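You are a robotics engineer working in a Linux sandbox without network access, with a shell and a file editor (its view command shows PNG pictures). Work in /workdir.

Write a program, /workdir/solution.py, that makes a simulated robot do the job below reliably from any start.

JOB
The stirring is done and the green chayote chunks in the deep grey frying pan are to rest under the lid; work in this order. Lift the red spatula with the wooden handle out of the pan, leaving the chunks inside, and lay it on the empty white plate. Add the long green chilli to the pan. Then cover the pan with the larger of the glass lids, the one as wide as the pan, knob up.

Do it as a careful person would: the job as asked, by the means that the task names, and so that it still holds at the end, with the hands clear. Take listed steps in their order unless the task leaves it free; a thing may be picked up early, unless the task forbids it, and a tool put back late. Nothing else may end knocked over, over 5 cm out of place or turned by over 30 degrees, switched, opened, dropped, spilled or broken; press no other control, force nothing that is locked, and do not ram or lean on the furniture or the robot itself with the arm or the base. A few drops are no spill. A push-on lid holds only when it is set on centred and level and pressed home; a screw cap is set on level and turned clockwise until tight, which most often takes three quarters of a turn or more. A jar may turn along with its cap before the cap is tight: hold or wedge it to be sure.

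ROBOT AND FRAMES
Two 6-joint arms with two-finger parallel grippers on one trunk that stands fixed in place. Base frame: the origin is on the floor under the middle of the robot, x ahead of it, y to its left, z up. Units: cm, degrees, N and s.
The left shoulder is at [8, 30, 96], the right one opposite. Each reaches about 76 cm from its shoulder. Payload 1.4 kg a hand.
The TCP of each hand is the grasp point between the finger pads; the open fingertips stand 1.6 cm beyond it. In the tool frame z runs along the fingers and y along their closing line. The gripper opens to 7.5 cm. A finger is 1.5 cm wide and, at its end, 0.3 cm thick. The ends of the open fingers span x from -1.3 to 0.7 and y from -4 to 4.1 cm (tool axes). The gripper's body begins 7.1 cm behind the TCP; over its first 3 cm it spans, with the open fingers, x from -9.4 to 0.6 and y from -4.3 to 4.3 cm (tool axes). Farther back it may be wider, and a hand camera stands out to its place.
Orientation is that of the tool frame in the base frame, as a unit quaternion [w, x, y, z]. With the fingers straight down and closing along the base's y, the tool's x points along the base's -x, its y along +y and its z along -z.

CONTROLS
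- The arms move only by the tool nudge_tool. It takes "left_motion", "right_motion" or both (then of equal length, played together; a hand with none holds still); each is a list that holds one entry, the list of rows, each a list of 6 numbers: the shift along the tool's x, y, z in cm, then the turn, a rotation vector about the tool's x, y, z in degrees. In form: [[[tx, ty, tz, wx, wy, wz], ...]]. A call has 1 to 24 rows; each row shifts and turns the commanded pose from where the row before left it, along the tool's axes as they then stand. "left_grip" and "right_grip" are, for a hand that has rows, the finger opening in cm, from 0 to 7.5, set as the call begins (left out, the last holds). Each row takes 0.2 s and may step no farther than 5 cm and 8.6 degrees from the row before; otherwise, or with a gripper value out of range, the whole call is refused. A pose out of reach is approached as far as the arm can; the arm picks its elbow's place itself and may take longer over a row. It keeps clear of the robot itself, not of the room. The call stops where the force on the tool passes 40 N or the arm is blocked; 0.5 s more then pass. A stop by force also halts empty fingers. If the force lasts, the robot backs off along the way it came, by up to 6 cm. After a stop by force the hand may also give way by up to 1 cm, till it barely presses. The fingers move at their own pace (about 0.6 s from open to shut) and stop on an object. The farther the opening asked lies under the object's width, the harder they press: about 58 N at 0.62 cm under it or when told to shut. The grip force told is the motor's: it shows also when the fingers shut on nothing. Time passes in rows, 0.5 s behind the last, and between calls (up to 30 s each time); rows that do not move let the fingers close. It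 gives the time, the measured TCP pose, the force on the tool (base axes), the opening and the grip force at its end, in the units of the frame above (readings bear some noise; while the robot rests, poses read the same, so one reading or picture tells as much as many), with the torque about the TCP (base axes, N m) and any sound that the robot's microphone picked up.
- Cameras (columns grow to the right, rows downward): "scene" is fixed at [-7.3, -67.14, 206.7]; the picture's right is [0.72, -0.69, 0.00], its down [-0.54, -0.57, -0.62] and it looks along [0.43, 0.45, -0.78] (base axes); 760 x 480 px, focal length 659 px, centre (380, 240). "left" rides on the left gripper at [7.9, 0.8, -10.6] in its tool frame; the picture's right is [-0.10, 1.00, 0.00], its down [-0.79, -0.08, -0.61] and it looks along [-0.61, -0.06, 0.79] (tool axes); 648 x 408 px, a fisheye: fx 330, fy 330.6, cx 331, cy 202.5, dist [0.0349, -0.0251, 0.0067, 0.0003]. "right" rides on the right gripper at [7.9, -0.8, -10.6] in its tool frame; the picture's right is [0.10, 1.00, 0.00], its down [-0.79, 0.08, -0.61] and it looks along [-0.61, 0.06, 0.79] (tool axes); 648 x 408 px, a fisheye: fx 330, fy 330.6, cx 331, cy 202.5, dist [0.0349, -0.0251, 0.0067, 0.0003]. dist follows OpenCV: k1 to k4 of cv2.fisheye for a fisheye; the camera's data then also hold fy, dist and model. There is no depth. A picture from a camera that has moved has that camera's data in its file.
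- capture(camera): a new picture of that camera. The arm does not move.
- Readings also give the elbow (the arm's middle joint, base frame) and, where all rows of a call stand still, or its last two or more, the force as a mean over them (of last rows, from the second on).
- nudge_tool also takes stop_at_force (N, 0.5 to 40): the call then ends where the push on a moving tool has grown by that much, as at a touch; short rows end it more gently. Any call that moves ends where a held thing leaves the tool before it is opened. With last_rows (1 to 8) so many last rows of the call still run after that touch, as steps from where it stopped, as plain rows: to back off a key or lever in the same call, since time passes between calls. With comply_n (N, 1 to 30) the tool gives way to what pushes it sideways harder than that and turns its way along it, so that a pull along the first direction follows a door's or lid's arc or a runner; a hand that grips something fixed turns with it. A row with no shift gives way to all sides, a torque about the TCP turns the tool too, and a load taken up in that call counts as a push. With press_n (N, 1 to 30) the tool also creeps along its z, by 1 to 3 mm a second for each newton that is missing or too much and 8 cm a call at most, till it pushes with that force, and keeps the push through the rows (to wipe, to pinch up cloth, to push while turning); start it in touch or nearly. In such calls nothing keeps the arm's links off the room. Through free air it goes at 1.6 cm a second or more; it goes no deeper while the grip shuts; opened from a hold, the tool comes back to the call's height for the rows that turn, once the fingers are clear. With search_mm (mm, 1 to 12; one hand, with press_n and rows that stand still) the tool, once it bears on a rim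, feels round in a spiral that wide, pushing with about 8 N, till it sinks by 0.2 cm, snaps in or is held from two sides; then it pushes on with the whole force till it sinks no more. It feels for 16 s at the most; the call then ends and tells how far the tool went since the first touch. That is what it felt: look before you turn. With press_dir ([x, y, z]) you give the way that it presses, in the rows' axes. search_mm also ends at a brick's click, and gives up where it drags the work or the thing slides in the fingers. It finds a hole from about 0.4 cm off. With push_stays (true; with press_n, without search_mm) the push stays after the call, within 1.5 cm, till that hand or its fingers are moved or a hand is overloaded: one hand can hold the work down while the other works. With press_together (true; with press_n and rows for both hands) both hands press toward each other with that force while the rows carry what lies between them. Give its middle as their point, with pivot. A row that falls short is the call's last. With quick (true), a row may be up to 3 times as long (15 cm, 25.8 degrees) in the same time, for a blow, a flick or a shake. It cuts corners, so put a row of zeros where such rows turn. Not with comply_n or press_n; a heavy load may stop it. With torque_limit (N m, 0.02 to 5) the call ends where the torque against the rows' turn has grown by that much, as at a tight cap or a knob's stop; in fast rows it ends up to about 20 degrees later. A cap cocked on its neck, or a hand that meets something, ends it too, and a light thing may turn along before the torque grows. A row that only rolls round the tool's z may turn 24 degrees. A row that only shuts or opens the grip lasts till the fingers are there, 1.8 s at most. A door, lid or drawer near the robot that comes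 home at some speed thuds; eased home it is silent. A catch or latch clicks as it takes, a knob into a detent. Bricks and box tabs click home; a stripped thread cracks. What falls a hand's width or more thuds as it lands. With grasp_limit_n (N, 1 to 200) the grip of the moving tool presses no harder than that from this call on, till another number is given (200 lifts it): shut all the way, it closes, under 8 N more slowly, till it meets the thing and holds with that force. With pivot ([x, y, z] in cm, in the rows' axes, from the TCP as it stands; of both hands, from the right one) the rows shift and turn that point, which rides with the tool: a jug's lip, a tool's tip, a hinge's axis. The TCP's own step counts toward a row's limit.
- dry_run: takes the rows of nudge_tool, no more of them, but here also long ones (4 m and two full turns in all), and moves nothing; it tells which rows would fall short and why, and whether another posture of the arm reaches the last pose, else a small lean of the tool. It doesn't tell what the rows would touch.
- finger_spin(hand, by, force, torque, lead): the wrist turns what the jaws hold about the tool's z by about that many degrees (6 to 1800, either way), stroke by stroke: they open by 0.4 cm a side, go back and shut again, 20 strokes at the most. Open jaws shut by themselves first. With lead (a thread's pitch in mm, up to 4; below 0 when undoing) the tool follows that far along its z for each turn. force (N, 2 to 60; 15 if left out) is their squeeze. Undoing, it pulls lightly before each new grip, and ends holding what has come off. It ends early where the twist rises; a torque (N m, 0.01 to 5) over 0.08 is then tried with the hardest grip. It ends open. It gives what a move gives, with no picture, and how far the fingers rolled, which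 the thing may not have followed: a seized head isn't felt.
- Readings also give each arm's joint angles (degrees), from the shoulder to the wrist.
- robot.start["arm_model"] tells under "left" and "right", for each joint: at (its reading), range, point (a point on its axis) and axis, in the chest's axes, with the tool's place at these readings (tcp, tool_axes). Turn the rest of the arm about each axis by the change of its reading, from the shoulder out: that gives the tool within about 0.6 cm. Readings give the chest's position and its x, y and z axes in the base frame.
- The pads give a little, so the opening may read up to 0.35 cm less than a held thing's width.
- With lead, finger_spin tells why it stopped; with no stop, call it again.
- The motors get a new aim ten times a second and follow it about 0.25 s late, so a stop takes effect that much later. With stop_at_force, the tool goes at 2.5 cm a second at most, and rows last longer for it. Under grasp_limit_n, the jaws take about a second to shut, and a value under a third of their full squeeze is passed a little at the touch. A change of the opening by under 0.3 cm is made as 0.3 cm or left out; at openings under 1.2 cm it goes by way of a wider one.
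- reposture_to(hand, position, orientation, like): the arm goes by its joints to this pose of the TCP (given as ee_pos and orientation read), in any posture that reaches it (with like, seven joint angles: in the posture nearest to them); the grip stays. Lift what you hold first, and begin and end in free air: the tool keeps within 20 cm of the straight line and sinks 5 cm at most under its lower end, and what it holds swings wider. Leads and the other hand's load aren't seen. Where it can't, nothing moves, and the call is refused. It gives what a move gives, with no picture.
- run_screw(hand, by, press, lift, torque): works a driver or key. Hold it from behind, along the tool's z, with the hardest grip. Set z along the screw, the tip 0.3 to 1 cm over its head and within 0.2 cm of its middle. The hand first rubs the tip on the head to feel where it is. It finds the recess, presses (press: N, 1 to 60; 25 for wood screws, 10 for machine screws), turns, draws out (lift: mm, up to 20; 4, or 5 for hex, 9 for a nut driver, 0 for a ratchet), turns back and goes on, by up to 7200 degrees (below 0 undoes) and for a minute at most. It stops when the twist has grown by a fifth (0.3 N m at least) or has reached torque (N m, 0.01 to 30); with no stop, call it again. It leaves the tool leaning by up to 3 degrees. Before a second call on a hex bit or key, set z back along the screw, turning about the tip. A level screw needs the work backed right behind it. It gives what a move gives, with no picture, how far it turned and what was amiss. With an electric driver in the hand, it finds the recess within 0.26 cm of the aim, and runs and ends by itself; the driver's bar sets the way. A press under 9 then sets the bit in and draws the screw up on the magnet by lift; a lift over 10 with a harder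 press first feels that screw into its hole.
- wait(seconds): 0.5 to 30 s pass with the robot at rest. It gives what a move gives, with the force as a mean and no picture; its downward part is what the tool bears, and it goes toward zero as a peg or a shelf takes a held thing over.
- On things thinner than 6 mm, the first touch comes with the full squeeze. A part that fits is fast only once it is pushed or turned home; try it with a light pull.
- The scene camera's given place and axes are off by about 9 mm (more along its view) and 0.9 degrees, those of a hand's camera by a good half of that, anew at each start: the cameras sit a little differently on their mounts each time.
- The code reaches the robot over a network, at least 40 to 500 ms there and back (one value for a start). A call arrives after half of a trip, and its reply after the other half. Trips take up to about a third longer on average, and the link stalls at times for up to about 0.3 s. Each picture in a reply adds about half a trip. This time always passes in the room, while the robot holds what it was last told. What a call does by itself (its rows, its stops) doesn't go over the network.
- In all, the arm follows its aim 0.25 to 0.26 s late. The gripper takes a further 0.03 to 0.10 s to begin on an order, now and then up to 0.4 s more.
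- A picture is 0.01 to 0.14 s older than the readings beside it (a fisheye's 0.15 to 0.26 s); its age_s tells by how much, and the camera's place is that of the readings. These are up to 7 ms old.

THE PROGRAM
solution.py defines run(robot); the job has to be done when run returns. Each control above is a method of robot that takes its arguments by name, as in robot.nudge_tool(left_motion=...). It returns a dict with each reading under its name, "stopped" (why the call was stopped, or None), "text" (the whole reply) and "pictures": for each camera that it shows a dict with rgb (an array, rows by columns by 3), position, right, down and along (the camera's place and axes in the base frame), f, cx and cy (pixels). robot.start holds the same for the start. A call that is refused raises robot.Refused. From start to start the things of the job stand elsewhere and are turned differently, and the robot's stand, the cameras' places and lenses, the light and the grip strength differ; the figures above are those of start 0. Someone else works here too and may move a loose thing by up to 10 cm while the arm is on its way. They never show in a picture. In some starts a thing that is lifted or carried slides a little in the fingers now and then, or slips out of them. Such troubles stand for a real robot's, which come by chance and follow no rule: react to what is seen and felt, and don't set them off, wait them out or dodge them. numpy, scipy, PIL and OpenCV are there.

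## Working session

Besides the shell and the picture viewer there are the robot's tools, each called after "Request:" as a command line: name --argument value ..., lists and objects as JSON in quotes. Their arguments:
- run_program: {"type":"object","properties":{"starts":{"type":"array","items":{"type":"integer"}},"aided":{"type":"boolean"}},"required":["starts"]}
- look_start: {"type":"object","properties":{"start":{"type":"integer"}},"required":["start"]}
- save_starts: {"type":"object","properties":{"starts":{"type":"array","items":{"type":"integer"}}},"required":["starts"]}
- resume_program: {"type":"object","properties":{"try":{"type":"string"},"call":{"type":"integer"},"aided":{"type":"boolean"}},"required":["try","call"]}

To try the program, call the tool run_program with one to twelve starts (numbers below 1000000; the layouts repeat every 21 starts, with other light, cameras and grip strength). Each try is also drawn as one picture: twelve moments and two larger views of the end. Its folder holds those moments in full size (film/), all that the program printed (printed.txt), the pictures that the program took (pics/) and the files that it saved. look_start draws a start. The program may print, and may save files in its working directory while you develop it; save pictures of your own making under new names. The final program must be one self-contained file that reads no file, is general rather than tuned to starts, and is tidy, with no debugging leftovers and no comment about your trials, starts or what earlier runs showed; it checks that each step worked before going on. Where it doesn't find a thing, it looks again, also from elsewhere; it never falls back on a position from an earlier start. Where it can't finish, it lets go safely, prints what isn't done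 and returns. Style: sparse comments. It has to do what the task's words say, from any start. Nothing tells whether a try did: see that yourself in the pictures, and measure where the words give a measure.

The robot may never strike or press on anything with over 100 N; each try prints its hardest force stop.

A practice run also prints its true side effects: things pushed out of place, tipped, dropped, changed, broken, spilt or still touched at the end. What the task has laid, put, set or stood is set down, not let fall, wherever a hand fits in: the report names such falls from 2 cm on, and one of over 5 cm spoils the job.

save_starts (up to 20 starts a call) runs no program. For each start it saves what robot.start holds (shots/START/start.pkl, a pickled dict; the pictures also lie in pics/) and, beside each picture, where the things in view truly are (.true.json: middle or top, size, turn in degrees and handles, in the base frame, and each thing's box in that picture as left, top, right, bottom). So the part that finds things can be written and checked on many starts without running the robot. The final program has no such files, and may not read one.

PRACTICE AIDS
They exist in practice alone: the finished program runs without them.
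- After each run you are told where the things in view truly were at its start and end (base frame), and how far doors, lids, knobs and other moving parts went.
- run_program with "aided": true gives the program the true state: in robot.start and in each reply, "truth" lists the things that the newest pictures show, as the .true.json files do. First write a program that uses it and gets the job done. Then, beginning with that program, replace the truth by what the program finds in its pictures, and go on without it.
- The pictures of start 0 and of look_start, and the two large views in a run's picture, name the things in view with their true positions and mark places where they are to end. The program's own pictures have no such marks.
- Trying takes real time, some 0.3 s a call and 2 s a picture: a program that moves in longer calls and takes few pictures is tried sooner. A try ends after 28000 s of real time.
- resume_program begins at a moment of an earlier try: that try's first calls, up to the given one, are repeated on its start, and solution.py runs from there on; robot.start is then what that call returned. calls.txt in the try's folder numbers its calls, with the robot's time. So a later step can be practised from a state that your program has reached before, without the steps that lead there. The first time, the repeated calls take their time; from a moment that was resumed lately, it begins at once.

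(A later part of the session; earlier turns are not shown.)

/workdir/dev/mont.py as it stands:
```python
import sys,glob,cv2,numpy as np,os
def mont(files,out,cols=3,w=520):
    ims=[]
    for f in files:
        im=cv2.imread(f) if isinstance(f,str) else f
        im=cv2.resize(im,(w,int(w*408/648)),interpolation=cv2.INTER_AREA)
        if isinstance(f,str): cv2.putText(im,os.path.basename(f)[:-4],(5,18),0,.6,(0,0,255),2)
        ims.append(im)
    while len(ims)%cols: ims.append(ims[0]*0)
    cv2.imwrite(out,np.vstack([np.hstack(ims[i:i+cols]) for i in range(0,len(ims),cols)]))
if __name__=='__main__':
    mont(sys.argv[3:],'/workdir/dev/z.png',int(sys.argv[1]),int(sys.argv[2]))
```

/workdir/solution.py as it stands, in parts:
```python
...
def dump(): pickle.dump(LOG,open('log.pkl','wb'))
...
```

```bash
cd /workdir; mkdir -p src; cat > src/a_core.py <<'EOF'
"""Spatula onto the plate, chilli into the pan, large lid onto the pan. Units: cm, degrees, N."""
import itertools

import cv2
import numpy as np
from scipy.optimize import least_squares
from scipy.spatial.transform import Rotation

UP = np.array([0.0, 0.0, 1.0])

# The robot
SIGN = {"left": 1, "right": -1}
UPPER_ARM, FOREARM, WRIST_LINK, ELBOW_ZERO = 26.4, 25.22, 7.39, 13.75
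WRIST_TO_TCP = np.array([4.38, 0.0, 16.65])
JOINT_MIN = np.array([-148, -88, 26, -88, 2, -118])
JOINT_MAX = np.array([173, 118, 175, 88, 178, 118])
READY = np.array([0.0, -5, 75, 80, 90, 0])
PARKED = np.array([-8.0, -25, 82, 80, 90, 0])
OPEN = 7.5
SEEN_TIPS, SEEN_TIP_SPREAD = np.array([0.68, 0.0, 1.28]), 7.7
OFFSET_MEAN = np.array([0, 0.4, 0, 0.5, 0, 0, 0, 0, 0, 0, 0, 0])
OFFSET_SPREAD = np.array([0.3, 0.3, 0.3, 3, 1.5, 3, 0.3, 0.3, 0.3, 0.2, 0.2, 0.2])

# The things; heights are above the thing's foot
PAN_RADIUS, PAN_HEIGHT, FOOD_HEIGHT = 14.3, 7.8, 4.3
LID_RADIUS, LID_RIM_HEIGHT, LID_SEAT = 14.5, 0.9, 7.2
KNOB_RADIUS, KNOB_HEIGHT = 2.2, 6.6
PLATE_RADIUS, PLATE_HEIGHT = 9.95, 1.9
SPATULA_LENGTH, BLADE_MIDDLE = 31.2, 4.0


class Unfinished(Exception):
    """A step of the job could not be done."""


# ---------------------------------------------------------------- geometry

def unit(v):
    v = np.asarray(v, float)
    return v / np.maximum(np.linalg.norm(v, axis=-1, keepdims=True), 1e-9)


def cross(a, b):
    return np.array([a[1] * b[2] - a[2] * b[1], a[2] * b[0] - a[0] * b[2], a[0] * b[1] - a[1] * b[0]])


def rotation(vector):
    return cv2.Rodrigues(np.radians(np.asarray(vector, float)))[0]


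def rotation_vector(matrix):
    return Rotation.from_matrix(matrix).as_rotvec(degrees=True)


def heading(yaw):
    return np.array([np.cos(np.radians(yaw)), np.sin(np.radians(yaw)), 0.0])


def yaw_of(v):
    return np.degrees(np.arctan2(v[1], v[0]))


def apart(a, b):
    """Distance as seen from above."""
    return np.linalg.norm(np.asarray(a)[..., :2] - np.asarray(b)[..., :2], axis=-1)


def at_height(point, z):
    return np.array([point[0], point[1], z])


def attitude(yaw, lean, roll=0.0):
    """Tool axes with the fingers leaning from straight down toward yaw, then rolled about that heading."""
    return rotation([0, 0, yaw]) @ rotation([roll, 0, 0]) @ rotation([0, -lean, 0]) @ np.diag([-1.0, 1, -1])


def between(a, b, share):
    return a[0] + share * (b[0] - a[0]), a[1] @ rotation(share * rotation_vector(a[1].T @ b[1]))


def shoulder(side):
    return np.array([6.0, 30.0 * SIGN[side], 96.0])


def forward(side, q):
    sign = SIGN[side]
    out = heading(-sign * q[0])
    normal = cross(UP, out)
    upper, fore, link = (out * np.sin(a) + UP * np.cos(a)
                         for a in np.radians([q[1], q[1] + q[2] - ELBOW_ZERO, q[1] + q[2] + q[3]]))
    wrist = shoulder(side) + 2 * out + UPPER_ARM * upper + FOREARM * fore + WRIST_LINK * link
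    swing = np.radians(sign * (q[4] - 90))
    z = link * np.cos(swing) + normal * np.sin(swing)
    x = rotation(-sign * q[5] * z) @ cross(normal, link)
    axes = np.column_stack([x, cross(z, x), z])
    return wrist + axes @ WRIST_TO_TCP, axes


def inverse(side, position, axes):
    sign = SIGN[side]
    wrist = position - axes @ WRIST_TO_TCP - shoulder(side)
    out = heading(yaw_of(wrist))
    normal = cross(UP, out)
    x, z = axes[:, 0], axes[:, 2]
    link = unit(z - normal * (z @ normal))
    span = wrist - WRIST_LINK * link - 2 * out
    bend = np.arccos(np.clip((span @ span - UPPER_ARM ** 2 - FOREARM ** 2) / (2 * UPPER_ARM * FOREARM), -1, 1))
    lift = np.arctan2(span @ out, span[2]) - np.arctan2(FOREARM * np.sin(bend), UPPER_ARM + FOREARM * np.cos(bend))
    pitch = np.arctan2(link @ out, link[2]) % (2 * np.pi) - lift - bend
    level = cross(normal, link)
    roll = np.arctan2(cross(level, x) @ z, level @ x)
    angles = np.degrees([0, lift, bend, pitch, sign * np.arcsin(z @ normal), -sign * roll])
    return angles + [-sign * yaw_of(wrist), 0, ELBOW_ZERO, -ELBOW_ZERO, 90, 0]


def joint_margin(q):
    return min((q - JOINT_MIN).min(), (JOINT_MAX - q).min())


def hand_spheres(gap):
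    """Spheres (x, y, z, radius; tool frame) that cover the fingers, the gripper and its camera."""
    spheres = [[8.4, 0, -11.2, 2.4], [4, 0, -13, 1.2], [-4.4, 0, -13, 4.0], [-4.4, 0, -18, 4.0]]
    for s in (-1, 1):
        spheres += [[x, s * (gap / 2 + 0.15), 1.4, 0.2] for x in (-1.0, 0.5)]
        spheres += [[x, s * (gap / 2 + 0.6), -2.0, 0.6] for x in (-2.8, -0.5)]
        spheres += [[x, s * (gap / 2 + 1.0), -5.5, 1.0] for x in (-5.5, -1.5)]
        spheres += [[x, s * 3.3, -8.1, 1.0] for x in (-8.4, -5.7, -3.0, -0.4)]
    return np.array(spheres)


def lowest_point(pose):
    spheres = hand_spheres(OPEN)
    return (pose[0][2] + spheres[:, :3] @ pose[1][2] - spheres[:, 3]).min()


# ---------------------------------------------------------------- cameras

class View:
    """A picture with its lens and the best known place of its camera."""

    def __init__(self, picture, arm=None):
        self.rgb = np.ascontiguousarray(picture["rgb"], np.uint8)
        self.grey = cv2.cvtColor(self.rgb, cv2.COLOR_RGB2GRAY)
        self.eye = np.array(picture["position"], float)
        self.axes = Rotation.from_matrix(np.column_stack([picture[k] for k in ("right", "down", "along")])).as_matrix()
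        self.focal = np.array([picture["f"], picture.get("fy", picture["f"])], float)
        self.centre = np.array([picture["cx"], picture["cy"]], float)
        self.fisheye = np.r_[np.asarray(picture["dist"])[::-1], 1] if picture.get("model") == "fisheye" else None
        self.free = np.full(self.grey.shape, 255, np.uint8)
        self.arm = arm
        if arm:
            tool = self.axes @ arm.mount_axes.T
            self.joints = inverse(arm.side, self.eye - tool @ arm.mount, tool)
            self.gap = arm.gap
            self.relocate()

    def relocate(self):
        self.eye, self.axes = self.arm.camera_at(self.joints)
        position, axes = self.arm.pose_at(self.joints)
        half = self.gap / 2
        finger = np.array([[0.9, half - 0.2, 1.6], [0.9, half + 0.5, 1.6], [-1.3, half - 0.2, 1.6],
                           [-1.3, half + 3.0, -5.0], [-2.0, half + 2.6, -8.5], [-7.0, half - 0.2, -7.1]])
        body = np.array([[x, y, z] for x, z in ((-0.6, -6.0), (0.6, -10.5)) for y in (-5.5, 0, 5.5)])
        self.free[:] = 255
        for part in (finger, finger * [1, -1, 1], body):
            outline = cv2.convexHull(self.project(position + part @ axes.T).astype(np.int32))
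            cv2.fillConvexPoly(self.free, outline, 0)

    def project(self, points):
        local = (np.asarray(points, float) - self.eye) @ self.axes
        if self.fisheye is None:
            return local[..., :2] / np.maximum(local[..., 2:], 1e-3) * self.focal + self.centre
        angle = np.arctan2(np.hypot(local[..., 0], local[..., 1]), local[..., 2])
        radius = angle * np.polyval(self.fisheye, np.minimum(angle, 1.5) ** 2)
        return unit(local[..., :2]) * radius[..., None] * self.focal + self.centre

    def local_rays(self, pixels):
        flat = (np.asarray(pixels, float) - self.centre) / self.focal
        if self.fisheye is None:
            return unit(np.concatenate([flat, np.ones_like(flat[..., :1])], -1))
        angle = radius = np.linalg.norm(flat, axis=-1, keepdims=True)
        for _ in range(6):
            angle = radius / np.polyval(self.fisheye, angle ** 2)
        return np.concatenate([unit(flat) * np.sin(angle), np.cos(angle)], -1)

    def rays(self, pixels):
        return self.local_rays(pixels) @ self.axes.T

    def on_level(self, pixels, z):
        rays = self.rays(pixels)
        return self.eye + rays * (z - self.eye[2]) / np.minimum(rays[..., 2:], -1e-3)

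    def sample(self, image, points):
        """The image's values at a 2-D array of points in the room; zero outside the picture."""
        pixels = np.clip(self.project(points), -1e4, 1e4).astype(np.float32)
        return cv2.remap(image, pixels, None, cv2.INTER_LINEAR)

    def sees(self, points):
        return self.sample(self.free, points) == 255


def find_fingertips(greys):
    """Pixels of the open fingertips: what stays dark in all of a hand's pictures."""
    finger = np.s_[250:300, 195:230]
    bright = np.max([cv2.GaussianBlur(g, (0, 0), 0.7) / (np.median(g[finger]) + 40.0) for g in greys], axis=0)
    tips = []
    for columns, seed in ((slice(205, 290), (280, 212)), (slice(375, 460), (280, 452))):
        level = 0.6 * np.median(bright[finger]) + 0.4 * np.median(bright[105:140, columns])
        dark = cv2.morphologyEx((bright < level).astype(np.uint8), cv2.MORPH_OPEN, np.ones((3, 3)))
        labels = cv2.connectedComponents(dark)[1]
        blob = labels[:, columns] == labels[seed]
        row = np.argmax(blob.any(axis=1))
        if not dark[seed] or not 115 < row < 215:
            return None
        tips.append([columns.start + np.nonzero(blob[row:row + 4])[1].mean(), row - 0.5])
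    return np.array(tips)


def match_features(views):
    """For each pair of views that overlap: their indices and the rays to the spots that both show."""
    sift = cv2.SIFT_create(1200, contrastThreshold=0.02)
    features = {}
    for i, view in enumerate(views):
        spots, looks = sift.detectAndCompute(view.grey, cv2.erode(view.free, np.ones((25, 25))))
        if len(spots) > 20:
            rays = view.local_rays(np.array([s.pt for s in spots]) - 0.25)
            features[i] = rays, np.sqrt(looks / looks.sum(axis=1, keepdims=True))
    pairs = []
    for i, j in itertools.combinations(features, 2):
        cost = 1 - features[i][1] @ features[j][1].T
        best, two = cost.argmin(axis=1), np.partition(cost, 1, axis=1)[:, :2]
        good = (two[:, 0] < 0.6 * two[:, 1]) & (cost.argmin(axis=0)[best] == np.arange(len(best)))
        a, b = features[i][0][good], features[j][0][best[good]]
        if len(a) < 15 or np.linalg.norm(views[i].eye - views[j].eye) < 3:
            continue
        fits = cv2.findEssentialMat(a[:, :2] / a[:, 2:], b[:, :2] / b[:, 2:], np.eye(3), cv2.RANSAC, 0.999, 0.006)[1]
        if fits is not None and fits.sum() >= 12:
            pairs.append((i, j, a[fits[:, 0] > 0], b[fits[:, 0] > 0]))
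    return pairs


def calibrate(arms, views):
    """Fit the arms' offsets so that the hand pictures agree. Tells whether they do, for each arm."""
    for arm in arms:
        arm.fit_mount([v for v in views if v.arm is arm])
    pairs = match_features(views)

    def misses():
        cameras = [v.arm.camera_at(v.joints) for v in views]
        for i, j, a, b in pairs:
            base = unit(cameras[j][0] - cameras[i][0])
            a, b = a @ cameras[i][1].T, b @ cameras[j][1].T
            scale = np.sqrt(2.01 - (a @ base) ** 2 - (b @ base) ** 2)
            yield np.cross(a, b) @ base / scale * views[i].focal[0]

    def residuals(x, tolerance):
        for arm, part in zip(arms, x.reshape(len(arms), -1)):
            arm.set_offsets(OFFSET_MEAN + OFFSET_SPREAD * part)
        softened = [np.sign(e) * tolerance * np.sqrt(np.log1p((e / tolerance) ** 2) * 12 / (len(e) + 20))
                    for e in misses()]
        return np.concatenate(softened + [x])

    x = np.zeros(len(arms) * len(OFFSET_MEAN))
    for tolerance in (15, 4, 1.2):
        x = least_squares(residuals, x, args=(tolerance,), max_nfev=12).x
    residuals(x, 1)
    for view in views:
        view.relocate()
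    agreeing = [pair for pair, e in zip(pairs, misses()) if np.median(np.abs(e)) < 1.5]
    return all(sum(arm in (views[i].arm, views[j].arm) for i, j, _, _ in agreeing) >= 4 for arm in arms)


# ---------------------------------------------------------------- arms

class Arm:
    """One arm. Poses are (position, axes) of the true TCP: the readings corrected by the fitted offsets."""

    def __init__(self, robot, side):
        self.robot, self.side = robot, side
        self.read(robot.start)
        self.aim = self.reading
        self.home = self.joints
        self.first_view = View(robot.start["pictures"][side])
        axes = np.array(robot.start["arm_model"][side]["tool_axes"]).T
        self.mount = axes.T @ (self.first_view.eye - self.reading[0])
        self.mount_axes = Rotation.from_matrix(axes.T @ self.first_view.axes).as_matrix()
        self.camera_to_tips = SEEN_TIPS - self.mount
        self.set_offsets(OFFSET_MEAN)

    def read(self, reply):
        w, x, y, z = reply[self.side + "_orientation"]
        self.reading = np.array(reply[self.side + "_ee_pos"], float), Rotation.from_quat([x, y, z, w]).as_matrix()
        self.joints = inverse(self.side, *self.reading)
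        self.gap = reply[self.side + "_finger_gap"]
        self.force = np.array(reply[self.side + "_contact_force"], float)

    def fit_mount(self, views):
        tips = find_fingertips([v.grey for v in [self.first_view] + views])
        if tips is None:
            return
        rays = self.first_view.local_rays(tips) @ self.mount_axes.T
        depths = np.linalg.lstsq(np.column_stack([-rays[0], rays[1]]), [0, SEEN_TIP_SPREAD, 0], rcond=None)[0]
        points = rays * depths[:, None]
        level = np.linalg.norm(points[1] - points[0] - [0, SEEN_TIP_SPREAD, 0]) < 0.35
        if level and np.linalg.norm(self.mount + points.mean(axis=0) - SEEN_TIPS) < 2.2:
            self.camera_to_tips = points.mean(axis=0)

    def set_offsets(self, offsets):
        self.joint_offsets, self.mount_turn = offsets[:6], rotation(offsets[6:9])
        self.shift = forward(self.side, self.home)[0] - forward(self.side, self.home + offsets[:6])[0] + offsets[9:]

    def pose_at(self, joints):
        position, axes = forward(self.side, joints + self.joint_offsets)
        return position + self.shift, axes

    def camera_at(self, joints):
        position, axes = self.pose_at(joints)
        return (position + axes @ (SEEN_TIPS - self.mount_turn @ self.camera_to_tips),
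                axes @ self.mount_turn @ self.mount_axes)

    def joints_for(self, position, axes):
        return inverse(self.side, position - self.shift, axes) - self.joint_offsets

    def reaches(self, position, axes, margin=3):
        return joint_margin(self.joints_for(position, axes)) >= margin

    @property
    def pose(self):
        return self.pose_at(self.joints)

    def follow(self, path, grip=None, rest=0, **options):
        """Run through the postures of path, one a row. Tells whether it went without a stop."""
        poses = [self.aim] + [forward(self.side, q) for q in path]
        poses += poses[-1:] * rest
        rows = [np.r_[a[1].T @ (b[0] - a[0]), rotation_vector(a[1].T @ b[1])].tolist()
                for a, b in zip(poses, poses[1:])]
        if grip is not None:
            options[self.side + "_grip"] = float(grip)
        for first in range(0, len(rows), 24):
            reply = self.robot.nudge_tool(**{self.side + "_motion": [rows[first:first + 24]]}, **options)
            self.read(reply)
            if reply["stopped"] or "out of reach" in reply["text"]:
                self.aim = self.reading
                return False
        # Half of what friction and load leave is made up for by the next move.
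        self.aim = between(poses[-1], self.reading, 0.5)
        return True

    def eased(self, posture, speed):
        """Postures along posture(0..1) that start and end gently and move at most speed cm a row."""
        fine = [forward(self.side, posture(s)) for s in np.linspace(0, 1, 9)]
        steps = max(max(np.linalg.norm(b[0] - a[0]), np.linalg.norm(rotation_vector(a[1].T @ b[1])) / 1.9)
                    for a, b in zip(fine, fine[1:])) * 8 / speed
        pace = np.ones(1) if steps < 0.4 else np.r_[0.4, np.ones(int(np.ceil(max(steps - 0.8, 0)))), 0.4]
        return [posture(s) for s in np.cumsum(pace) / pace.sum()]

    def swing(self, joints, speed=4.0, **options):
        start = inverse(self.side, *self.aim)
        return self.follow(self.eased(lambda s: start + s * (joints - start), speed), **options)

    def move(self, position, axes=None, speed=2.5, **options):
        start = self.pose_at(inverse(self.side, *self.aim))
        goal = np.asarray(position, float), start[1] if axes is None else axes

        def posture(share):
            return np.clip(self.joints_for(*between(start, goal, share)), JOINT_MIN - [0, 0, 6, 0, 0, 0], JOINT_MAX)

        return self.follow(self.eased(posture, speed), **options)

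    def settle(self, position, axes, tolerance=0.25, tries=4, **options):
        for _ in range(tries):
            if not self.move(position, axes, **options):
                return False
            if np.linalg.norm(self.pose[0] - position) < tolerance:
                break
        return True

    def grip(self, opening, force=200, rows=5):
        self.follow([], grip=opening, rest=rows, grasp_limit_n=force)

    def capture(self):
        # Pictures lag behind the readings, so the arm first comes to rest.
        self.read(self.robot.wait(seconds=0.5))
        return View(self.robot.capture(camera=self.side)["pictures"][self.side], self)
EOF
cat > dev/caltest.py <<'EOF'
import sys;sys.path.insert(0,'/workdir/src')
import pickle,cam,time
from a_core import *
np.set_printoptions(linewidth=200,suppress=True,precision=2)
V=pickle.load(open('V.pkl','rb'));g=np.load('gauge.npy');Rg=rotation(g[:3])
class Rb: pass
rng=np.random.default_rng(0)
for k,run in enumerate(['005_start3','005_start16','005_start8','005_start5']):
    L=pickle.load(open(f'../runs/{run}/log.pkl','rb'));rb=Rb();rb.start=L[0][1]
    for trial in range(2):
        arms={s:Arm(rb,s) for s in SIGN}
        vs=[View(r['pictures'][t[:-1]],arms[t[:-1]]) for t,r in L if t in('left:','right:')]
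        idx=[o+rng.integers(a,b) for o in (0,22) for a,b in((0,3),(3,8),(10,16),(18,22))]
        t=time.time();ok=calibrate(list(arms.values()),[vs[i] for i in idx]);t=time.time()-t
        for o,a in zip((0,22),arms.values()):
            E=[]
            for v,w in zip(vs[o:o+22],V[44*k+o:]):
                v.relocate()
                if w.n>60:E.append(np.r_[v.eye-(Rg@(w.ct-w.off)*(1+g[6]/100)+w.off+g[3:6]),rotation_vector(v.axes@(Rg@w.At).T)])
            print(run,ok,round(t,1),a.joint_offsets.round(1),np.mean(E,0),np.std(E,0))
im=[]
for v in (vs[3],vs[30]):
    a=v.rgb[:,:,::-1].copy();a[cv2.Canny(v.free,1,1)>0]=(0,0,255);im.append(a)
cv2.imwrite('z.png',np.hstack(im))
EOF
cd dev; python3 caltest.py
```

```text
005_start3 True 3.2 [-0.   0.3  0.  -0.6  0.8  1.5] [-0.1  -0.16  0.06  0.07 -0.89  0.56] [0.11 0.11 0.2  0.23 0.21 0.24]
005_start3 True 3.2 [ 0.1  0.5 -0.1 -4.   1.   2.6] [-0.16  0.16  0.07  0.16 -1.01 -0.1 ] [0.09 0.2  0.11 0.09 0.07 0.13]
005_start3 True 2.7 [-0.   0.2 -0.1 -0.5  0.1  1.2] [-0.16  0.11  0.07 -0.14 -0.73  0.03] [0.13 0.09 0.11 0.13 0.12 0.12]
005_start3 True 2.7 [ 0.1  0.3  0.  -3.5  1.2  2.5] [-0.19  0.03  0.03 -0.09 -0.75 -0.16] [0.08 0.17 0.11 0.12 0.1  0.11]
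005_start16 True 3.7 [ 0.   0.5  0.1  3.9  0.2 -4.9] [ 0.06 -0.24  0.17  0.37 -0.48 -0.19] [0.08 0.14 0.17 0.11 0.21 0.14]
005_start16 True 3.7 [ 0.2  0.5  0.  -0.   0.7  0.2] [ 0.06 -0.01  0.1   0.5  -0.3  -0.01] [0.1  0.12 0.17 0.12 0.13 0.14]
005_start16 True 3.3 [-0.1  0.6  0.1  4.3 -0.7 -4.2] [ 0.22 -0.02  0.04 -0.63  0.38  0.01] [0.1  0.08 0.12 0.27 0.15 0.12]
005_start16 True 3.3 [ 0.1  0.3 -0.   1.1  0.9 -0.4] [ 0.24 -0.22 -0.05 -0.32  0.17  0.26] [0.14 0.11 0.06 0.21 0.11 0.15]
005_start8 True 2.8 [-0.   0.3 -0.   1.3  0.8 -1.9] [-0.11 -0.03 -0.03 -0.04 -0.08  0.38] [0.11 0.11 0.06 0.12 0.17 0.14]
005_start8 True 2.8 [-0.1  0.5  0.1  1.1 -0.8  3. ] [ 0.21 -0.27  0.03  0.04  0.08  0.38] [0.15 0.19 0.16 0.25 0.18 0.18]
005_start8 True 2.4 [-0.   0.4  0.   1.4  0.7 -2.2] [ 0.02 -0.02  0.02  0.06  0.13  0.07] [0.08 0.09 0.06 0.18 0.19 0.16]
005_start8 True 2.4 [ 0.1  0.4 -0.   1.4 -0.6  3.5] [ 0.05 -0.24  0.02  0.05  0.3   0.16] [0.12 0.19 0.17 0.38 0.29 0.24]
005_start5 True 2.6 [-0.4  0.9  0.   3.  -0.6  0.6] [ 0.41  0.06  0.09  0.53  0.12 -0.59] [0.07 0.13 0.11 0.34 0.23 0.19]
005_start5 True 2.6 [-0.1  0.3 -0.1  1.   1.  -0.9] [-0.01 -0.11  0.03  0.54  0.19 -0.38] [0.09 0.11 0.13 0.13 0.09 0.13]
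005_start5 True 2.8 [-0.   0.5 -0.1  1.7  0.2  0.6] [-0.25 -0.07  0.09  0.74 -1.71 -0.28] [0.09 0.17 0.24 0.54 0.24 0.31]
005_start5 True 2.8 [-0.1  0.4 -0.  -0.4  1.  -1.6] [-0.12 -0.06  0.23  0.68 -1.22  0.04] [0.17 0.1  0.21 0.42 0.33 0.13]
```

View /workdir/dev/z.png

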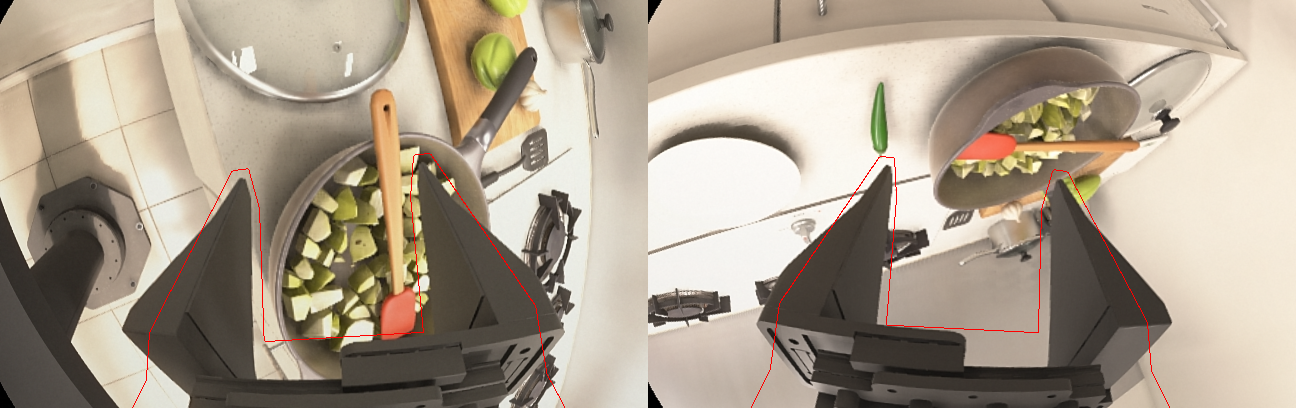

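```bash
cd /workdir; python3 - <<'EOF'
s=open('src/a_core.py').read()
s=s.replace("[-1.3, half + 3.0, -5.0], [-2.0, half + 2.6, -8.5]","[-1.3, half + 4.2, -6.0], [-2.0, half + 3.0, -8.5]")
s+='''
    def viewpoint(self, target, distance, floor, twist=None, bearing=0.0, slant=0.0):
        """The posture that shows the target, from as near the wanted direction and wrist twist as it can."""
        eye = SEEN_TIPS - self.camera_to_tips
        sight = unit([0, 0, 7] - eye)
        across = unit(cross(sight, [0, 1, 0]))
        frame = np.column_stack([sight, across, cross(sight, across)])
        outward = yaw_of(target - shoulder(self.side))
        best, least = None, np.inf
        for tilt, side in itertools.product(range(5, 80, 5), range(-60, 61, 20)):
            cost = abs(tilt - slant) + 0.1 * abs(side - bearing)
            if cost >= least:
                continue
            gaze = rotation([0, 0, outward + side]) @ rotation([0, 90 - tilt, 0])
            for spin in range(0, 360, 10):
                axes = gaze @ rotation([spin, 0, 0]) @ frame.T
                position = target - distance * gaze[:, 0] - axes @ eye
                q = self.joints_for(position, axes)
                total = cost + (0.03 * np.abs(q - self.joints).sum() if twist is None else 0.5 * abs(q[5] - twist))
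                if total < least and joint_margin(q) > 3 and lowest_point((position, axes)) > floor:
                    best, least = q, total
        return best
'''
open('src/a_core.py','w').write(s)
EOF
cat > src/z_dev.py <<'EOF'


# ---------------------------------------------------------------- DEV
import pickle, sys, traceback, time
np.set_printoptions(linewidth=200, suppress=True, precision=2)
LOG = []
DBG = []
def dbg(*a):
    DBG.append(' '.join(str(x) for x in a))
def short_truth(r):
    return {t['name'].split()[-1]: t for t in r.get('truth', []) if 'chunk' not in t['name']}
class Spy:
    def __init__(s, robot):
        s.r = robot; s.start = robot.start; s.Refused = robot.Refused; s.n = 0; s.T = short_truth(robot.start); LOG.append(('start', {}, robot.start))
    def __getattr__(s, name):
        def call(**kw):
            r = getattr(s.r, name)(**kw); s.n += 1
            LOG.append((name, kw, r))
            ch = ''
            for k, t in short_truth(r).items():
                o = s.T.get(k)
                if o is None or np.abs(np.subtract(o['centre'], t['centre'])).max() > .11 or o['tilt'] != t['tilt'] or o['yaw'] != t['yaw']:
                    ch += f" | {k} {t['centre']} y{t['yaw']:.0f} t{t['tilt']} z{t['foot_top_z'][0]}"; s.T[k] = t
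            if name == 'nudge_tool':
                sd = 'left' if 'left_motion' in kw else 'right'
                extra = [l for l in r['text'].split('\n') if not l.startswith(('left_', 'right_', 'chest', 't:')) and 'joints allow' not in l]
                dbg(f"  #{s.n} t{r['t']} {sd[0]}{len(kw[sd+'_motion'][0])}", r[sd+'_ee_pos'], 'F', np.round(r[sd+'_contact_force']).astype(int), 'g', r[sd+'_finger_gap'], round(r[sd+'_grip_force']), *extra, ch)
            elif ch or name == 'capture':
                dbg(f'  #{s.n}', name, kw.get('camera', ''), ch)
            return r
        return call
_run = run
def run(robot):
    t0 = time.process_time()
    try:
        _run(Spy(robot))
    except Exception:
        dbg(traceback.format_exc()); raise
    finally:
        dbg('cpu', time.process_time() - t0)
        open('dbg.txt', 'w').write('\n'.join(DBG) + '\n'); pickle.dump(LOG, open('log.pkl', 'wb'))
EOF
cat > src/aided.py <<'EOF'

def run(robot):
    T=robot.T
    L,R=Arm(robot,'left'),Arm(robot,'right')
    def get(k):
        robot.capture(camera='scene'); return T[k]
    def panc(): t=T['pan']; return at_height(np.array(t['centre'])-9.4*heading(t['yaw']),90)
    for a in (L,R):
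        a.move([min(a.pose[0][0],32),a.pose[0][1],101],speed=4); a.swing(PARKED)
    get('pan'); pan=panc(); views=[]
    for a in (L,R):
        for tw,d in ((110,42),(110,28),(55,38),(0,42),(-55,30),(-110,40)):
            a.swing(a.viewpoint(pan+6*UP,d,104,tw)); views.append(a.capture())
        if a is L:
            a.swing(a.viewpoint(np.array(T['lid']['centre']),40,104)); views.append(a.capture()); a.swing(READY)
    dbg('cal',calibrate([L,R],views),L.joint_offsets,R.joint_offsets)
    R.swing(R.viewpoint(np.array(T['plate']['centre'])+[0,10,0],40,104)); R.capture()
    # spatula
    t=get('spatula'); c=np.array(t['centre']); d=unit(np.array(t['handles'][0])-c); g=c-3*d+.1*UP; yaw=yaw_of(d)
    for roll in range(0,-60,-2):
        A=attitude(yaw,38,roll)
        if R.reaches(g+2*UP,A): break
    dbg('spatula',g,roll)
    R.swing(R.joints_for(g+[-4,-3,8],A),grip=5); R.capture()
    R.move(g-4*A[:,2]); R.capture(); R.settle(g,A,speed=1.2); dbg('at',R.pose[0]); R.capture(); R.grip(0,40,6); R.capture()
    R.move(g+[-.5,0,2],A,speed=1); R.move(g+[-3,-1,6],A,speed=1.5); R.capture(); L.capture(); t=get('spatula')
    P,B=R.pose; c=np.array(t['centre']); d=unit(np.array(t['handles'][0])-c); cl,dl=B.T@(c-P),B.T@d
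    dbg('inhand',cl,dl)
    pl=np.array(T['plate']['centre'])
    yl=unit(np.array([0,1.,0])-dl*dl[1]); F=np.c_[dl,yl,np.cross(dl,yl)]
    for yw in (-45,-35,-25,-15,0):
        h=heading(yw); A=np.c_[h,np.cross(UP,h),UP]@F.T; p=at_height(pl+3.5*h,92.6)-A@cl
        if R.reaches(p+4*UP,A): break
    dbg('lay',yw,p,R.joints_for(p,A))
    R.move(p+[-4,0,10],A); R.move(p+3*UP,A); R.capture(); L.capture(); get('spatula')
    for z in (1.5,.8,.3,0,-.3): R.move(p+z*UP,A,speed=1)
    R.grip(4.5); R.move(p+[-3,0,10]); R.capture()
    # chilli
    R.swing(R.viewpoint(np.array(T['chilli']['centre']),30,104)); R.capture()
    t=get('chilli'); g=at_height(t['centre'],91.7)
    for lean in range(10,60,2):
        A=attitude(t['yaw'],lean,8)
        if R.reaches(g,A) and R.reaches(g+[-3,0,11],A): break
    dbg('chilli',lean)
    R.swing(R.joints_for(g+[-3,-1,11],A),grip=4.2); R.capture(); R.move(g+3*UP); R.capture(); R.settle(g,A,speed=1); dbg('at',R.pose[0]); R.capture(); R.grip(0,12,7); R.capture()
    R.move(g+[-2,-1,10],speed=1.5); R.capture()
    pan=panc(); yw=yaw_of(pan-shoulder('right')); p=pan-4*heading(yw)+6*UP
    for lean in range(lean,70,2):
        A=attitude(yw,lean)
        if R.reaches(p+3*UP,A): break
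    dbg('chilli in',lean)
    R.move(p+7*UP-2*heading(yw),A); R.capture()
    for z in (2,1,.5,0): R.move(p+z*UP,A,speed=1)
    get('chilli'); R.grip(3.5,200); R.move(p+9*UP-3*heading(yw)); R.capture()
    R.swing(R.viewpoint(pan+8*UP,40,104,-110,slant=45)); R.capture()
    # lid
    k=np.array(get('lid')['handles'][0]); pan=panc(); seat=pan+(LID_SEAT+KNOB_HEIGHT)*UP
    y0,y1=yaw_of(k-shoulder('left')),yaw_of(pan-shoulder('left'))
    for lean in range(30,70,2):
        if L.reaches(seat+3.5*UP,attitude(y1,lean)): break
    dbg('lid',lean); A=attitude(y0,lean); B=attitude(y1,lean)
    L.swing(L.joints_for(k+8*UP-5*heading(y0),A)); L.capture(); L.move(k+3.5*UP-1*heading(y0)); L.capture(); L.settle(k,A,speed=1); dbg('at',L.pose[0]); L.capture(); L.grip(0,200,6); L.capture()
    L.move(k+2*UP,speed=1); L.move(k+11*UP,A,speed=1.5); L.capture(); L.move(seat+3.5*UP,B,speed=2); L.settle(seat+2.5*UP,B); dbg('at',L.pose[0],seat); L.capture(); R.capture(); get('lid')
    for z in (1.5,1,.5,0,-.5): L.move(seat+z*UP,B,speed=1); dbg('at',L.pose[0])
    R.capture(); L.grip(7.5); L.move(seat+4*UP-3*heading(y1)); L.swing(READY); R.capture(); L.capture(); get('lid')
EOF
cat src/a_core.py src/aided.py src/z_dev.py > solution.py
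```

```text
(no output)
```

Request:
run_program --starts '[0,20]' --aided true

```text
start 0: the program crashed; ended at 103 s after 69 calls; force stops 0; side effects: spatula is still touched; picture: runs/006_start0/film.png
truly, at the start (base frame, cm): red silicone spatula middle [52.9, 10.3, 97.0], turned -90.0 degrees; side plate middle [52.6, -35.6, 91.0], turned 30.0 degrees; chilli middle [50.0, -12.0, 91.1], turned 0.0 degrees; deep frying pan middle [60.7, 12.4, 95.1], turned 35.0 degrees; glass pan lid middle [54.0, 40.0, 93.7], turned -90.0 degrees; chayote chunk middle [48.0, 16.4, 92.1], turned 172.0 degrees; chayote chunk middle [46.9, 14.1, 92.3], turned 171.0 degrees; chayote chunk middle [45.5, 11.8, 91.9], turned 171.0 degrees; chayote chunk middle [42.7, 9.2, 92.0], turned 171.0 degrees; chayote chunk middle [44.1, 9.9, 92.1], turned 172.0 degrees; chayote chunk middle [52.1, 17.9, 92.0], turned 171.0 degrees; chayote chunk middle [50.2, 15.1, 92.4], turned 171.0 degrees; chayote chunk middle [46.8, 9.7, 91.8], turned 171.0 degrees; chayote chunk middle [42.3, 6.4, 92.0], turned 174.0 degrees; chayote chunk middle [48.8, 11.1, 92.2], turned 171.0 degrees; chayote chunk middle [45.7, 7.8, 92.1], turned 174.0 degrees
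truly, at the end (base frame, cm): red silicone spatula middle [51.3, -26.8, 103.3], turned 164.0 degrees; side plate middle [52.6, -35.6, 91.0], turned 30.0 degrees; chilli middle [50.0, -12.0, 91.1], turned 0.0 degrees; deep frying pan middle [60.7, 12.4, 95.1], turned 35.0 degrees; glass pan lid middle [54.0, 40.0, 93.7], turned -90.0 degrees; chayote chunk middle [51.7, -2.8, 92.2], turned 170.0 degrees; chayote chunk middle [54.4, -3.1, 92.0], turned 167.0 degrees; middle burner knob middle [72.7, -25.0, 91.7], turned to 0.0 degrees (shut 0.0, open 170.0); chayote chunk middle [46.9, -1.6, 92.1], turned 172.0 degrees; chayote chunk middle [57.0, -2.5, 92.4], turned 173.0 degrees; chayote chunk middle [58.0, -1.9, 92.3], turned 173.0 degrees; chayote chunk middle [54.6, -0.6, 92.0], turned 168.0 degrees; chayote chunk middle [51.8, 0.3, 91.8], turned 172.0 degrees; chayote chunk middle [48.0, 16.4, 92.0], turned 172.0 degrees; chayote chunk middle [49.0, 1.1, 91.7], turned 173.0 degrees; chayote chunk middle [46.9, 14.1, 92.3], turned 171.0 degrees
truly, parts that move: middle burner knob turns from 0 (shut) to 170 (open) degrees: 0 at the start, 0 to 0 on the way, 0 at the end
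Traceback (most recent call last):
  File "solution.py", line 507, in run
    _run(Spy(robot))
    ~~~~^^^^^^^^^^^^
  File "solution.py", line 441, in run
    R.move(p+[-4,0,10],A); R.move(p+3*UP,A); R.capture(); L.capture(); get('spatula')
    ~~~~~~^^^^^^^^^^^^^^^
  File "solution.py", line 368, in move
    return self.follow(self.eased(posture, speed), **options)
           ~~~~~~~~~~~^^^^^^^^^^^^^^^^^^^^^^^^^^^^^^^^^^^^^^^
  File "solution.py", line 340, in follow
    reply = self.robot.nudge_tool(**{self.side + "_motion": [rows[first:first + 24]]}, **options)
  File "solution.py", line 494, in call
    ch += f" | {k} {t['centre']} y{t['yaw']:.0f} t{t['tilt']} z{t['foot_top_z'][0]}"; s.T[k] = t
                                   ~^^^^^^^
KeyError: 'yaw'

start 20: the program crashed; ended at 123 s after 70 calls; force stops 0; side effects: spatula is still touched; picture: runs/006_start20/film.png
truly, at the start (base frame, cm): red silicone spatula middle [57.9, 10.3, 97.0], turned -90.0 degrees; side plate middle [58.9, -29.3, 91.0], turned 16.0 degrees; chilli middle [55.0, -12.0, 91.1], turned 0.0 degrees; deep frying pan middle [65.7, 12.4, 95.1], turned 35.0 degrees; glass pan lid middle [59.0, 40.0, 93.7], turned -90.0 degrees; chayote chunk middle [53.0, 16.4, 92.1], turned 172.0 degrees; chayote chunk middle [51.9, 14.1, 92.3], turned 171.0 degrees; chayote chunk middle [50.5, 11.8, 91.9], turned 171.0 degrees; chayote chunk middle [57.1, 17.9, 92.0], turned 171.0 degrees; chayote chunk middle [55.2, 15.1, 92.4], turned 171.0 degrees; chayote chunk middle [47.7, 9.2, 92.0], turned 171.0 degrees; chayote chunk middle [49.1, 9.9, 92.1], turned 172.0 degrees; chayote chunk middle [53.8, 11.1, 92.2], turned 171.0 degrees; chayote chunk middle [51.8,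 9.7, 91.8], turned 171.0 degrees; chayote chunk middle [47.3, 6.4, 92.0], turned 174.0 degrees; chayote chunk middle [50.7, 7.8, 92.1], turned 174.0 degrees
truly, at the end (base frame, cm): red silicone spatula middle [57.0, -30.6, 104.5], turned 146.0 degrees; side plate middle [58.9, -29.3, 91.0], turned 16.0 degrees; chilli middle [55.0, -12.0, 91.1], turned 0.0 degrees; deep frying pan middle [63.6, 8.5, 95.1], turned 40.0 degrees; glass pan lid middle [59.0, 40.0, 93.7], turned -90.0 degrees; chayote chunk middle [55.8, -7.4, 92.1], turned 173.0 degrees; chayote chunk middle [58.6, -7.4, 91.9], turned 169.0 degrees; chayote chunk middle [51.1, -6.7, 92.1], turned 177.0 degrees; chayote chunk middle [61.3, -6.6, 92.3], turned 179.0 degrees; middle burner knob middle [77.7, -25.0, 91.7], turned to 0.0 degrees (shut 0.0, open 170.0); chayote chunk middle [62.3, -5.9, 92.3], turned 178.0 degrees; chayote chunk middle [58.5, -4.9, 91.9], turned 173.0 degrees; chayote chunk middle [55.7, -4.3, 91.7], turned 176.0 degrees; chayote chunk middle [52.9, -3.8, 91.7], turned 177.0 degrees; chayote chunk middle [57.2, -2.5, 93.3], turned 93.0 degrees; chayote chunk middle [62.0, -3.4, 92.0], turned 176.0 degrees
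truly, parts that move: middle burner knob turns from 0 (shut) to 170 (open) degrees: 0 at the start, 0 to 0 on the way, 0 at the end
Traceback (most recent call last):
  File "solution.py", line 507, in run
    _run(Spy(robot))
    ~~~~^^^^^^^^^^^^
  File "solution.py", line 441, in run
    R.move(p+[-4,0,10],A); R.move(p+3*UP,A); R.capture(); L.capture(); get('spatula')
    ~~~~~~^^^^^^^^^^^^^^^
  File "solution.py", line 368, in move
    return self.follow(self.eased(posture, speed), **options)
           ~~~~~~~~~~~^^^^^^^^^^^^^^^^^^^^^^^^^^^^^^^^^^^^^^^
  File "solution.py", line 340, in follow
    reply = self.robot.nudge_tool(**{self.side + "_motion": [rows[first:first + 24]]}, **options)
  File "solution.py", line 494, in call
    ch += f" | {k} {t['centre']} y{t['yaw']:.0f} t{t['tilt']} z{t['foot_top_z'][0]}"; s.T[k] = t
                                   ~^^^^^^^
KeyError: 'yaw'
```

```bash
cd /workdir; sed -i "s/if 'chunk' not in t\['name'\]}/if 'chunk' not in t['name'] and 'foot_top_z' in t and 'yaw' in t}/" src/z_dev.py; for r in 0 20; do sed -n '/^cal/,/^lay/p' runs/006_start$r/dbg.txt | grep -v "capture [a-z]* $" | cut -c1-230; done; python3 dev/mont.py 3 500 $(ls runs/006_start20/pics/*.png | tail -6)
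```

```text
cal True [ 0.23  0.38 -0.02  0.05  0.49 -0.37] [-0.04  0.78  0.12 -0.85 -2.05 -1.46]
  #46 t74.5 r9 [42.92, -24.36, 117.78] F [-1  1 -1] g 7.5 0 
spatula [52.87  7.35 96.58] -20
  #50 t79.1 r12 [48.55, 3.94, 105.14] F [-7 -7 -5] g 5.0 0 
  #53 t81.9 r4 [51.57, 5.1, 100.31] F [-4 -2  1] g 5.0 0 
  #56 t85.0 r5 [52.97, 7.44, 96.81] F [-6 -4 -1] g 5.0 0 
at [52.87  7.31 96.62]
  #59 t89.6 r6 [53.21, 7.58, 96.77] F [2 1 1] g 1.04 31  | spatula [53.2, 10.5, 97.0] y-87 t11 z93.6
  #62 t92.4 r4 [52.57, 7.33, 97.36] F [-1 -1 -2] g 1.04 32  | spatula [52.6, 10.2, 97.5] y-88 t10 z94.3
  #63 t94.0 r5 [49.86, 6.53, 101.15] F [ 1  0 -3] g 1.04 31  | spatula [49.8, 9.5, 101.3] y-88 t9 z98.2
inhand [-2.62 -0.08  1.59] [-0.88 -0.01  0.47]
lay -45 [ 52.95 -35.87  92.75] [ -2.96  32.03  75.93  50.02 110.39  39.44]
cal True [ 0.29  0.61  0.3  -1.58 -0.35 -0.79] [ 0.37  0.62  0.23 -0.86  2.44  0.2 ]
  #46 t86.0 r7 [48.25, -18.94, 115.19] F [6 6 5] g 7.49 0 
spatula [57.87  7.35 96.58] -30
  #50 t91.7 r11 [53.25, 3.54, 105.8] F [-6 -4 -2] g 4.99 0 
  #53 t95.3 r4 [55.62, 5.05, 100.46] F [-1  0  1] g 4.99 0 
  #56 t99.1 r5 [57.73, 6.95, 96.79] F [-8 -6 -2] g 4.99 0 
at [57.91  7.25 96.54]
  #59 t104.2 r6 [58.4, 7.09, 97.31] F [-3 -3 -2] g 0.52 35  | spatula [58.1, 10.3, 97.7] y-85 t54 z93.0
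  #62 t107.9 r4 [56.99, 6.94, 98.03] F [6 3 1] g 0.52 35  | spatula [56.7, 10.2, 98.3] y-85 t58 z93.8
  #63 t109.8 r5 [54.69, 6.2, 101.35] F [10  7  3] g 0.52 35  | spatula [54.3, 9.5, 101.5] y-85 t58 z97.2
inhand [-2.76  0.36  1.28] [-0.88  0.01  0.48]
lay -35 [ 59.1  -29.83  92.38] [  2.19  48.08  50.19  58.28 105.01  34.45]
```

View /workdir/dev/z.png

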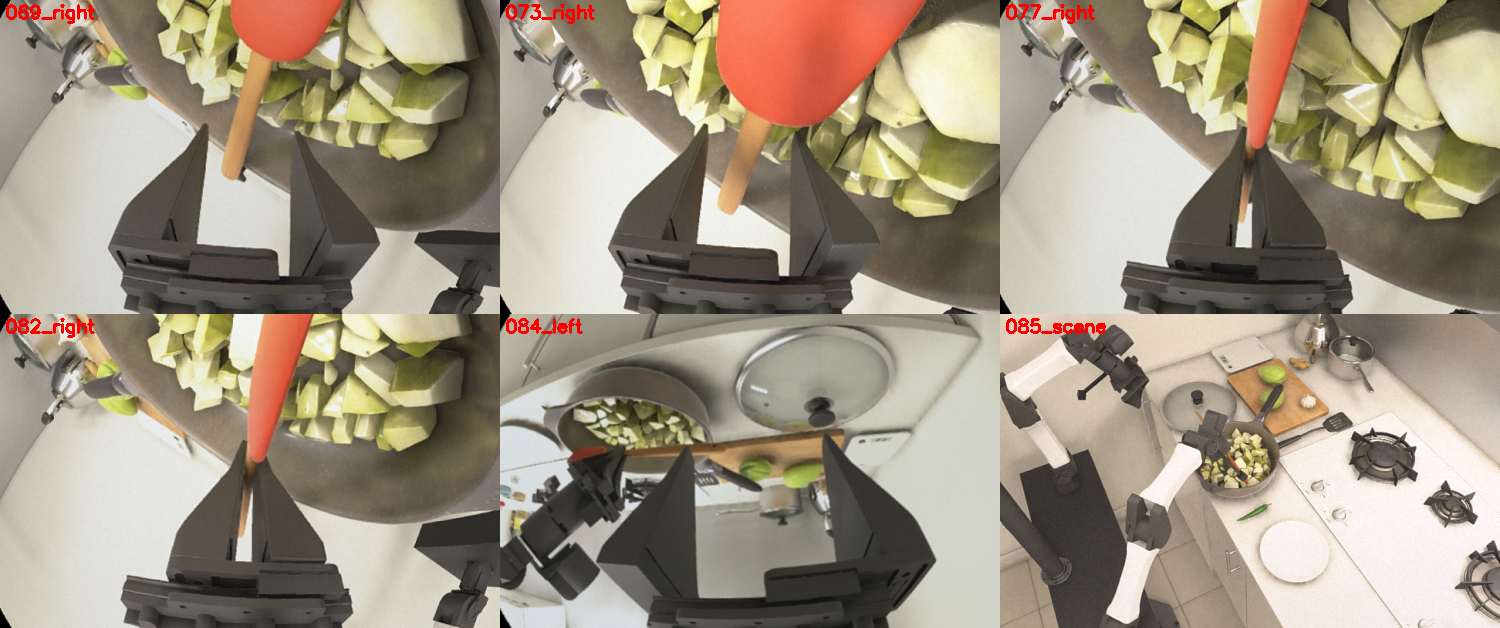

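```bash
cd /workdir/src; cat > ../dev/reach2.py <<'EOF'
import sys;sys.path.insert(0,'/workdir/src')
from a_core import *
def clear(p,A,pan):
    S=hand_spheres(3.5);C=p+S[:,:3]@A.T;d=apart(C,pan)
    return (np.hypot(d-14.1,np.maximum(C[:,2]-97.8,0))-S[:,3]).min()
for side,dys,yaws in (('right',(-1.5,2),(90,80,70,60)),('left',(0,8,16.5),(-90,-75,90))):
 for pan in [(48,2),(53,-3),(53,7),(58,-3),(58,2),(58,7)]:
  for dy in dys:
    p=np.array([pan[0],pan[1]+dy,97+(dy-3.3)*.194+.2]);out=[]
    for yaw in yaws:
        b=None
        for roll in sorted(range(-60,61,2),key=abs):
            for lean in range(-30,70,3):
                A=attitude(yaw,lean,roll)
                if joint_margin(inverse(side,p+.5*UP,A))>1 and clear(p,A,pan)>.6:b=(yaw,lean,roll);break
            if b:break
        out.append(b)
    print(side,pan,dy,out)
EOF
python3 ../dev/reach2.py
```

```text
right (48, 2) -1.5 [(90, 33, 0), (80, 27, 0), (70, 27, 0), (60, 24, 0)]
right (48, 2) 2 [(90, 39, 0), (80, 33, 0), (70, 33, 0), (60, 30, 0)]
right (53, -3) -1.5 [(90, 33, -6), (80, 33, -2), (70, 33, 0), (60, 30, 0)]
right (53, -3) 2 [(90, 39, -6), (80, 39, -2), (70, 36, 0), (60, 33, 0)]
right (53, 7) -1.5 [(90, 33, -18), (80, 33, -16), (70, 33, -16), (60, 33, -16)]
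right (53, 7) 2 [(90, 39, -20), (80, 39, -18), (70, 39, -16), (60, 39, -16)]
right (58, -3) -1.5 [(90, 33, -18), (80, 33, -16), (70, 33, -12), (60, 33, -12)]
right (58, -3) 2 [(90, 39, -18), (80, 39, -16), (70, 39, -12), (60, 39, -8)]
right (58, 2) -1.5 [(90, 33, -22), (80, 33, -20), (70, 33, -20), (60, 33, -20)]
right (58, 2) 2 [(90, 39, -24), (80, 39, -22), (70, 39, -20), (60, 39, -20)]
right (58, 7) -1.5 [(90, 30, -30), (80, 30, -32), (70, 30, -34), None]
right (58, 7) 2 [(90, 39, -32), (80, 39, -30), (70, 36, -36), None]
left (48, 2) 0 [(-90, 27, 0), (-75, 24, 0), (90, -30, 0)]
left (48, 2) 8 [(-90, 24, 0), (-75, 18, 0), (90, -30, 0)]
left (48, 2) 16.5 [(-90, 30, 0), (-75, 18, 0), (90, -30, 0)]
left (53, -3) 0 [(-90, 33, 14), (-75, 33, 12), (90, -30, -8)]
left (53, -3) 8 [(-90, 48, 0), (-75, 36, 0), (90, -30, 0)]
left (53, -3) 16.5 [(-90, 54, 0), (-75, 33, 0), (90, -30, -2)]
left (53, 7) 0 [(-90, 33, 4), (-75, 33, 0), (90, -30, 0)]
left (53, 7) 8 [(-90, 48, 0), (-75, 27, 0), (90, -30, 0)]
left (53, 7) 16.5 [(-90, 27, 8), (-75, 36, 0), (90, -30, -8)]
left (58, -3) 0 [(-90, 33, 26), (-75, 33, 24), (90, -30, -18)]
left (58, -3) 8 [(-90, 69, 2), (-75, 51, 0), (90, -30, -14)]
left (58, -3) 16.5 [(-90, 63, 10), (-75, 51, 0), (90, -30, -14)]
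left (58, 2) 0 [(-90, 33, 20), (-75, 33, 18), (90, -30, -14)]
left (58, 2) 8 [(-90, 69, 4), (-75, 48, 0), (90, -30, -12)]
left (58, 2) 16.5 [(-90, 45, 14), (-75, 54, 0), (90, -30, -14)]
left (58, 7) 0 [(-90, 33, 16), (-75, 33, 12), (90, -30, -10)]
left (58, 7) 8 [(-90, 69, 8), (-75, 48, 0), (90, -30, -12)]
left (58, 7) 16.5 [(-90, 27, 16), (-75, 60, 0), (90, -30, -16)]
```

```bash
cd /workdir; python3 - <<'EOF'
s=open('src/aided.py').read()
a=s.index("    # spatula"); b=s.index("    P,B=R.pose")
s=s[:a]+'''    R.swing(R.joints_for(pan+[-4,-3,15],attitude(90,38,-30)),grip=4)
    for dy,lean,roll,force,up in ((3,38,-30,7,.1),(3,38,-30,15,.1),(4.6,30,-30,15,.1),(1,39,-34,15,.1),(1,39,-34,15,-.3),(3,36,-31,15,.6),(4.6,30,-30,8,0)):
        t=get('spatula'); c=np.array(t['centre']); d=unit(np.array(t['handles'][0])-c); g=c-dy*d+up*UP; A=attitude(yaw_of(d),lean,roll)
        dbg('TRY',dy,lean,roll,force,up,joint_margin(R.joints_for(g,A)))
        R.move(g-3*A[:,2],A); R.settle(g,A,speed=1.2); R.grip(0,force,8); R.move(g+[-1.5,-1,3.5],A,speed=1); R.grip(0,40,8)
        if force==8: break
        R.move(g,A,speed=1); R.grip(4); R.move(g-3*A[:,2],A)
    R.move(g+[-5,-3,9],A,speed=1.5); R.capture(); L.capture(); t=get('spatula')
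'''+s[b:]
open('src/exp.py','w').write(s)
EOF
cat src/a_core.py src/exp.py src/z_dev.py > solution.py
```

```text
(no output)
```

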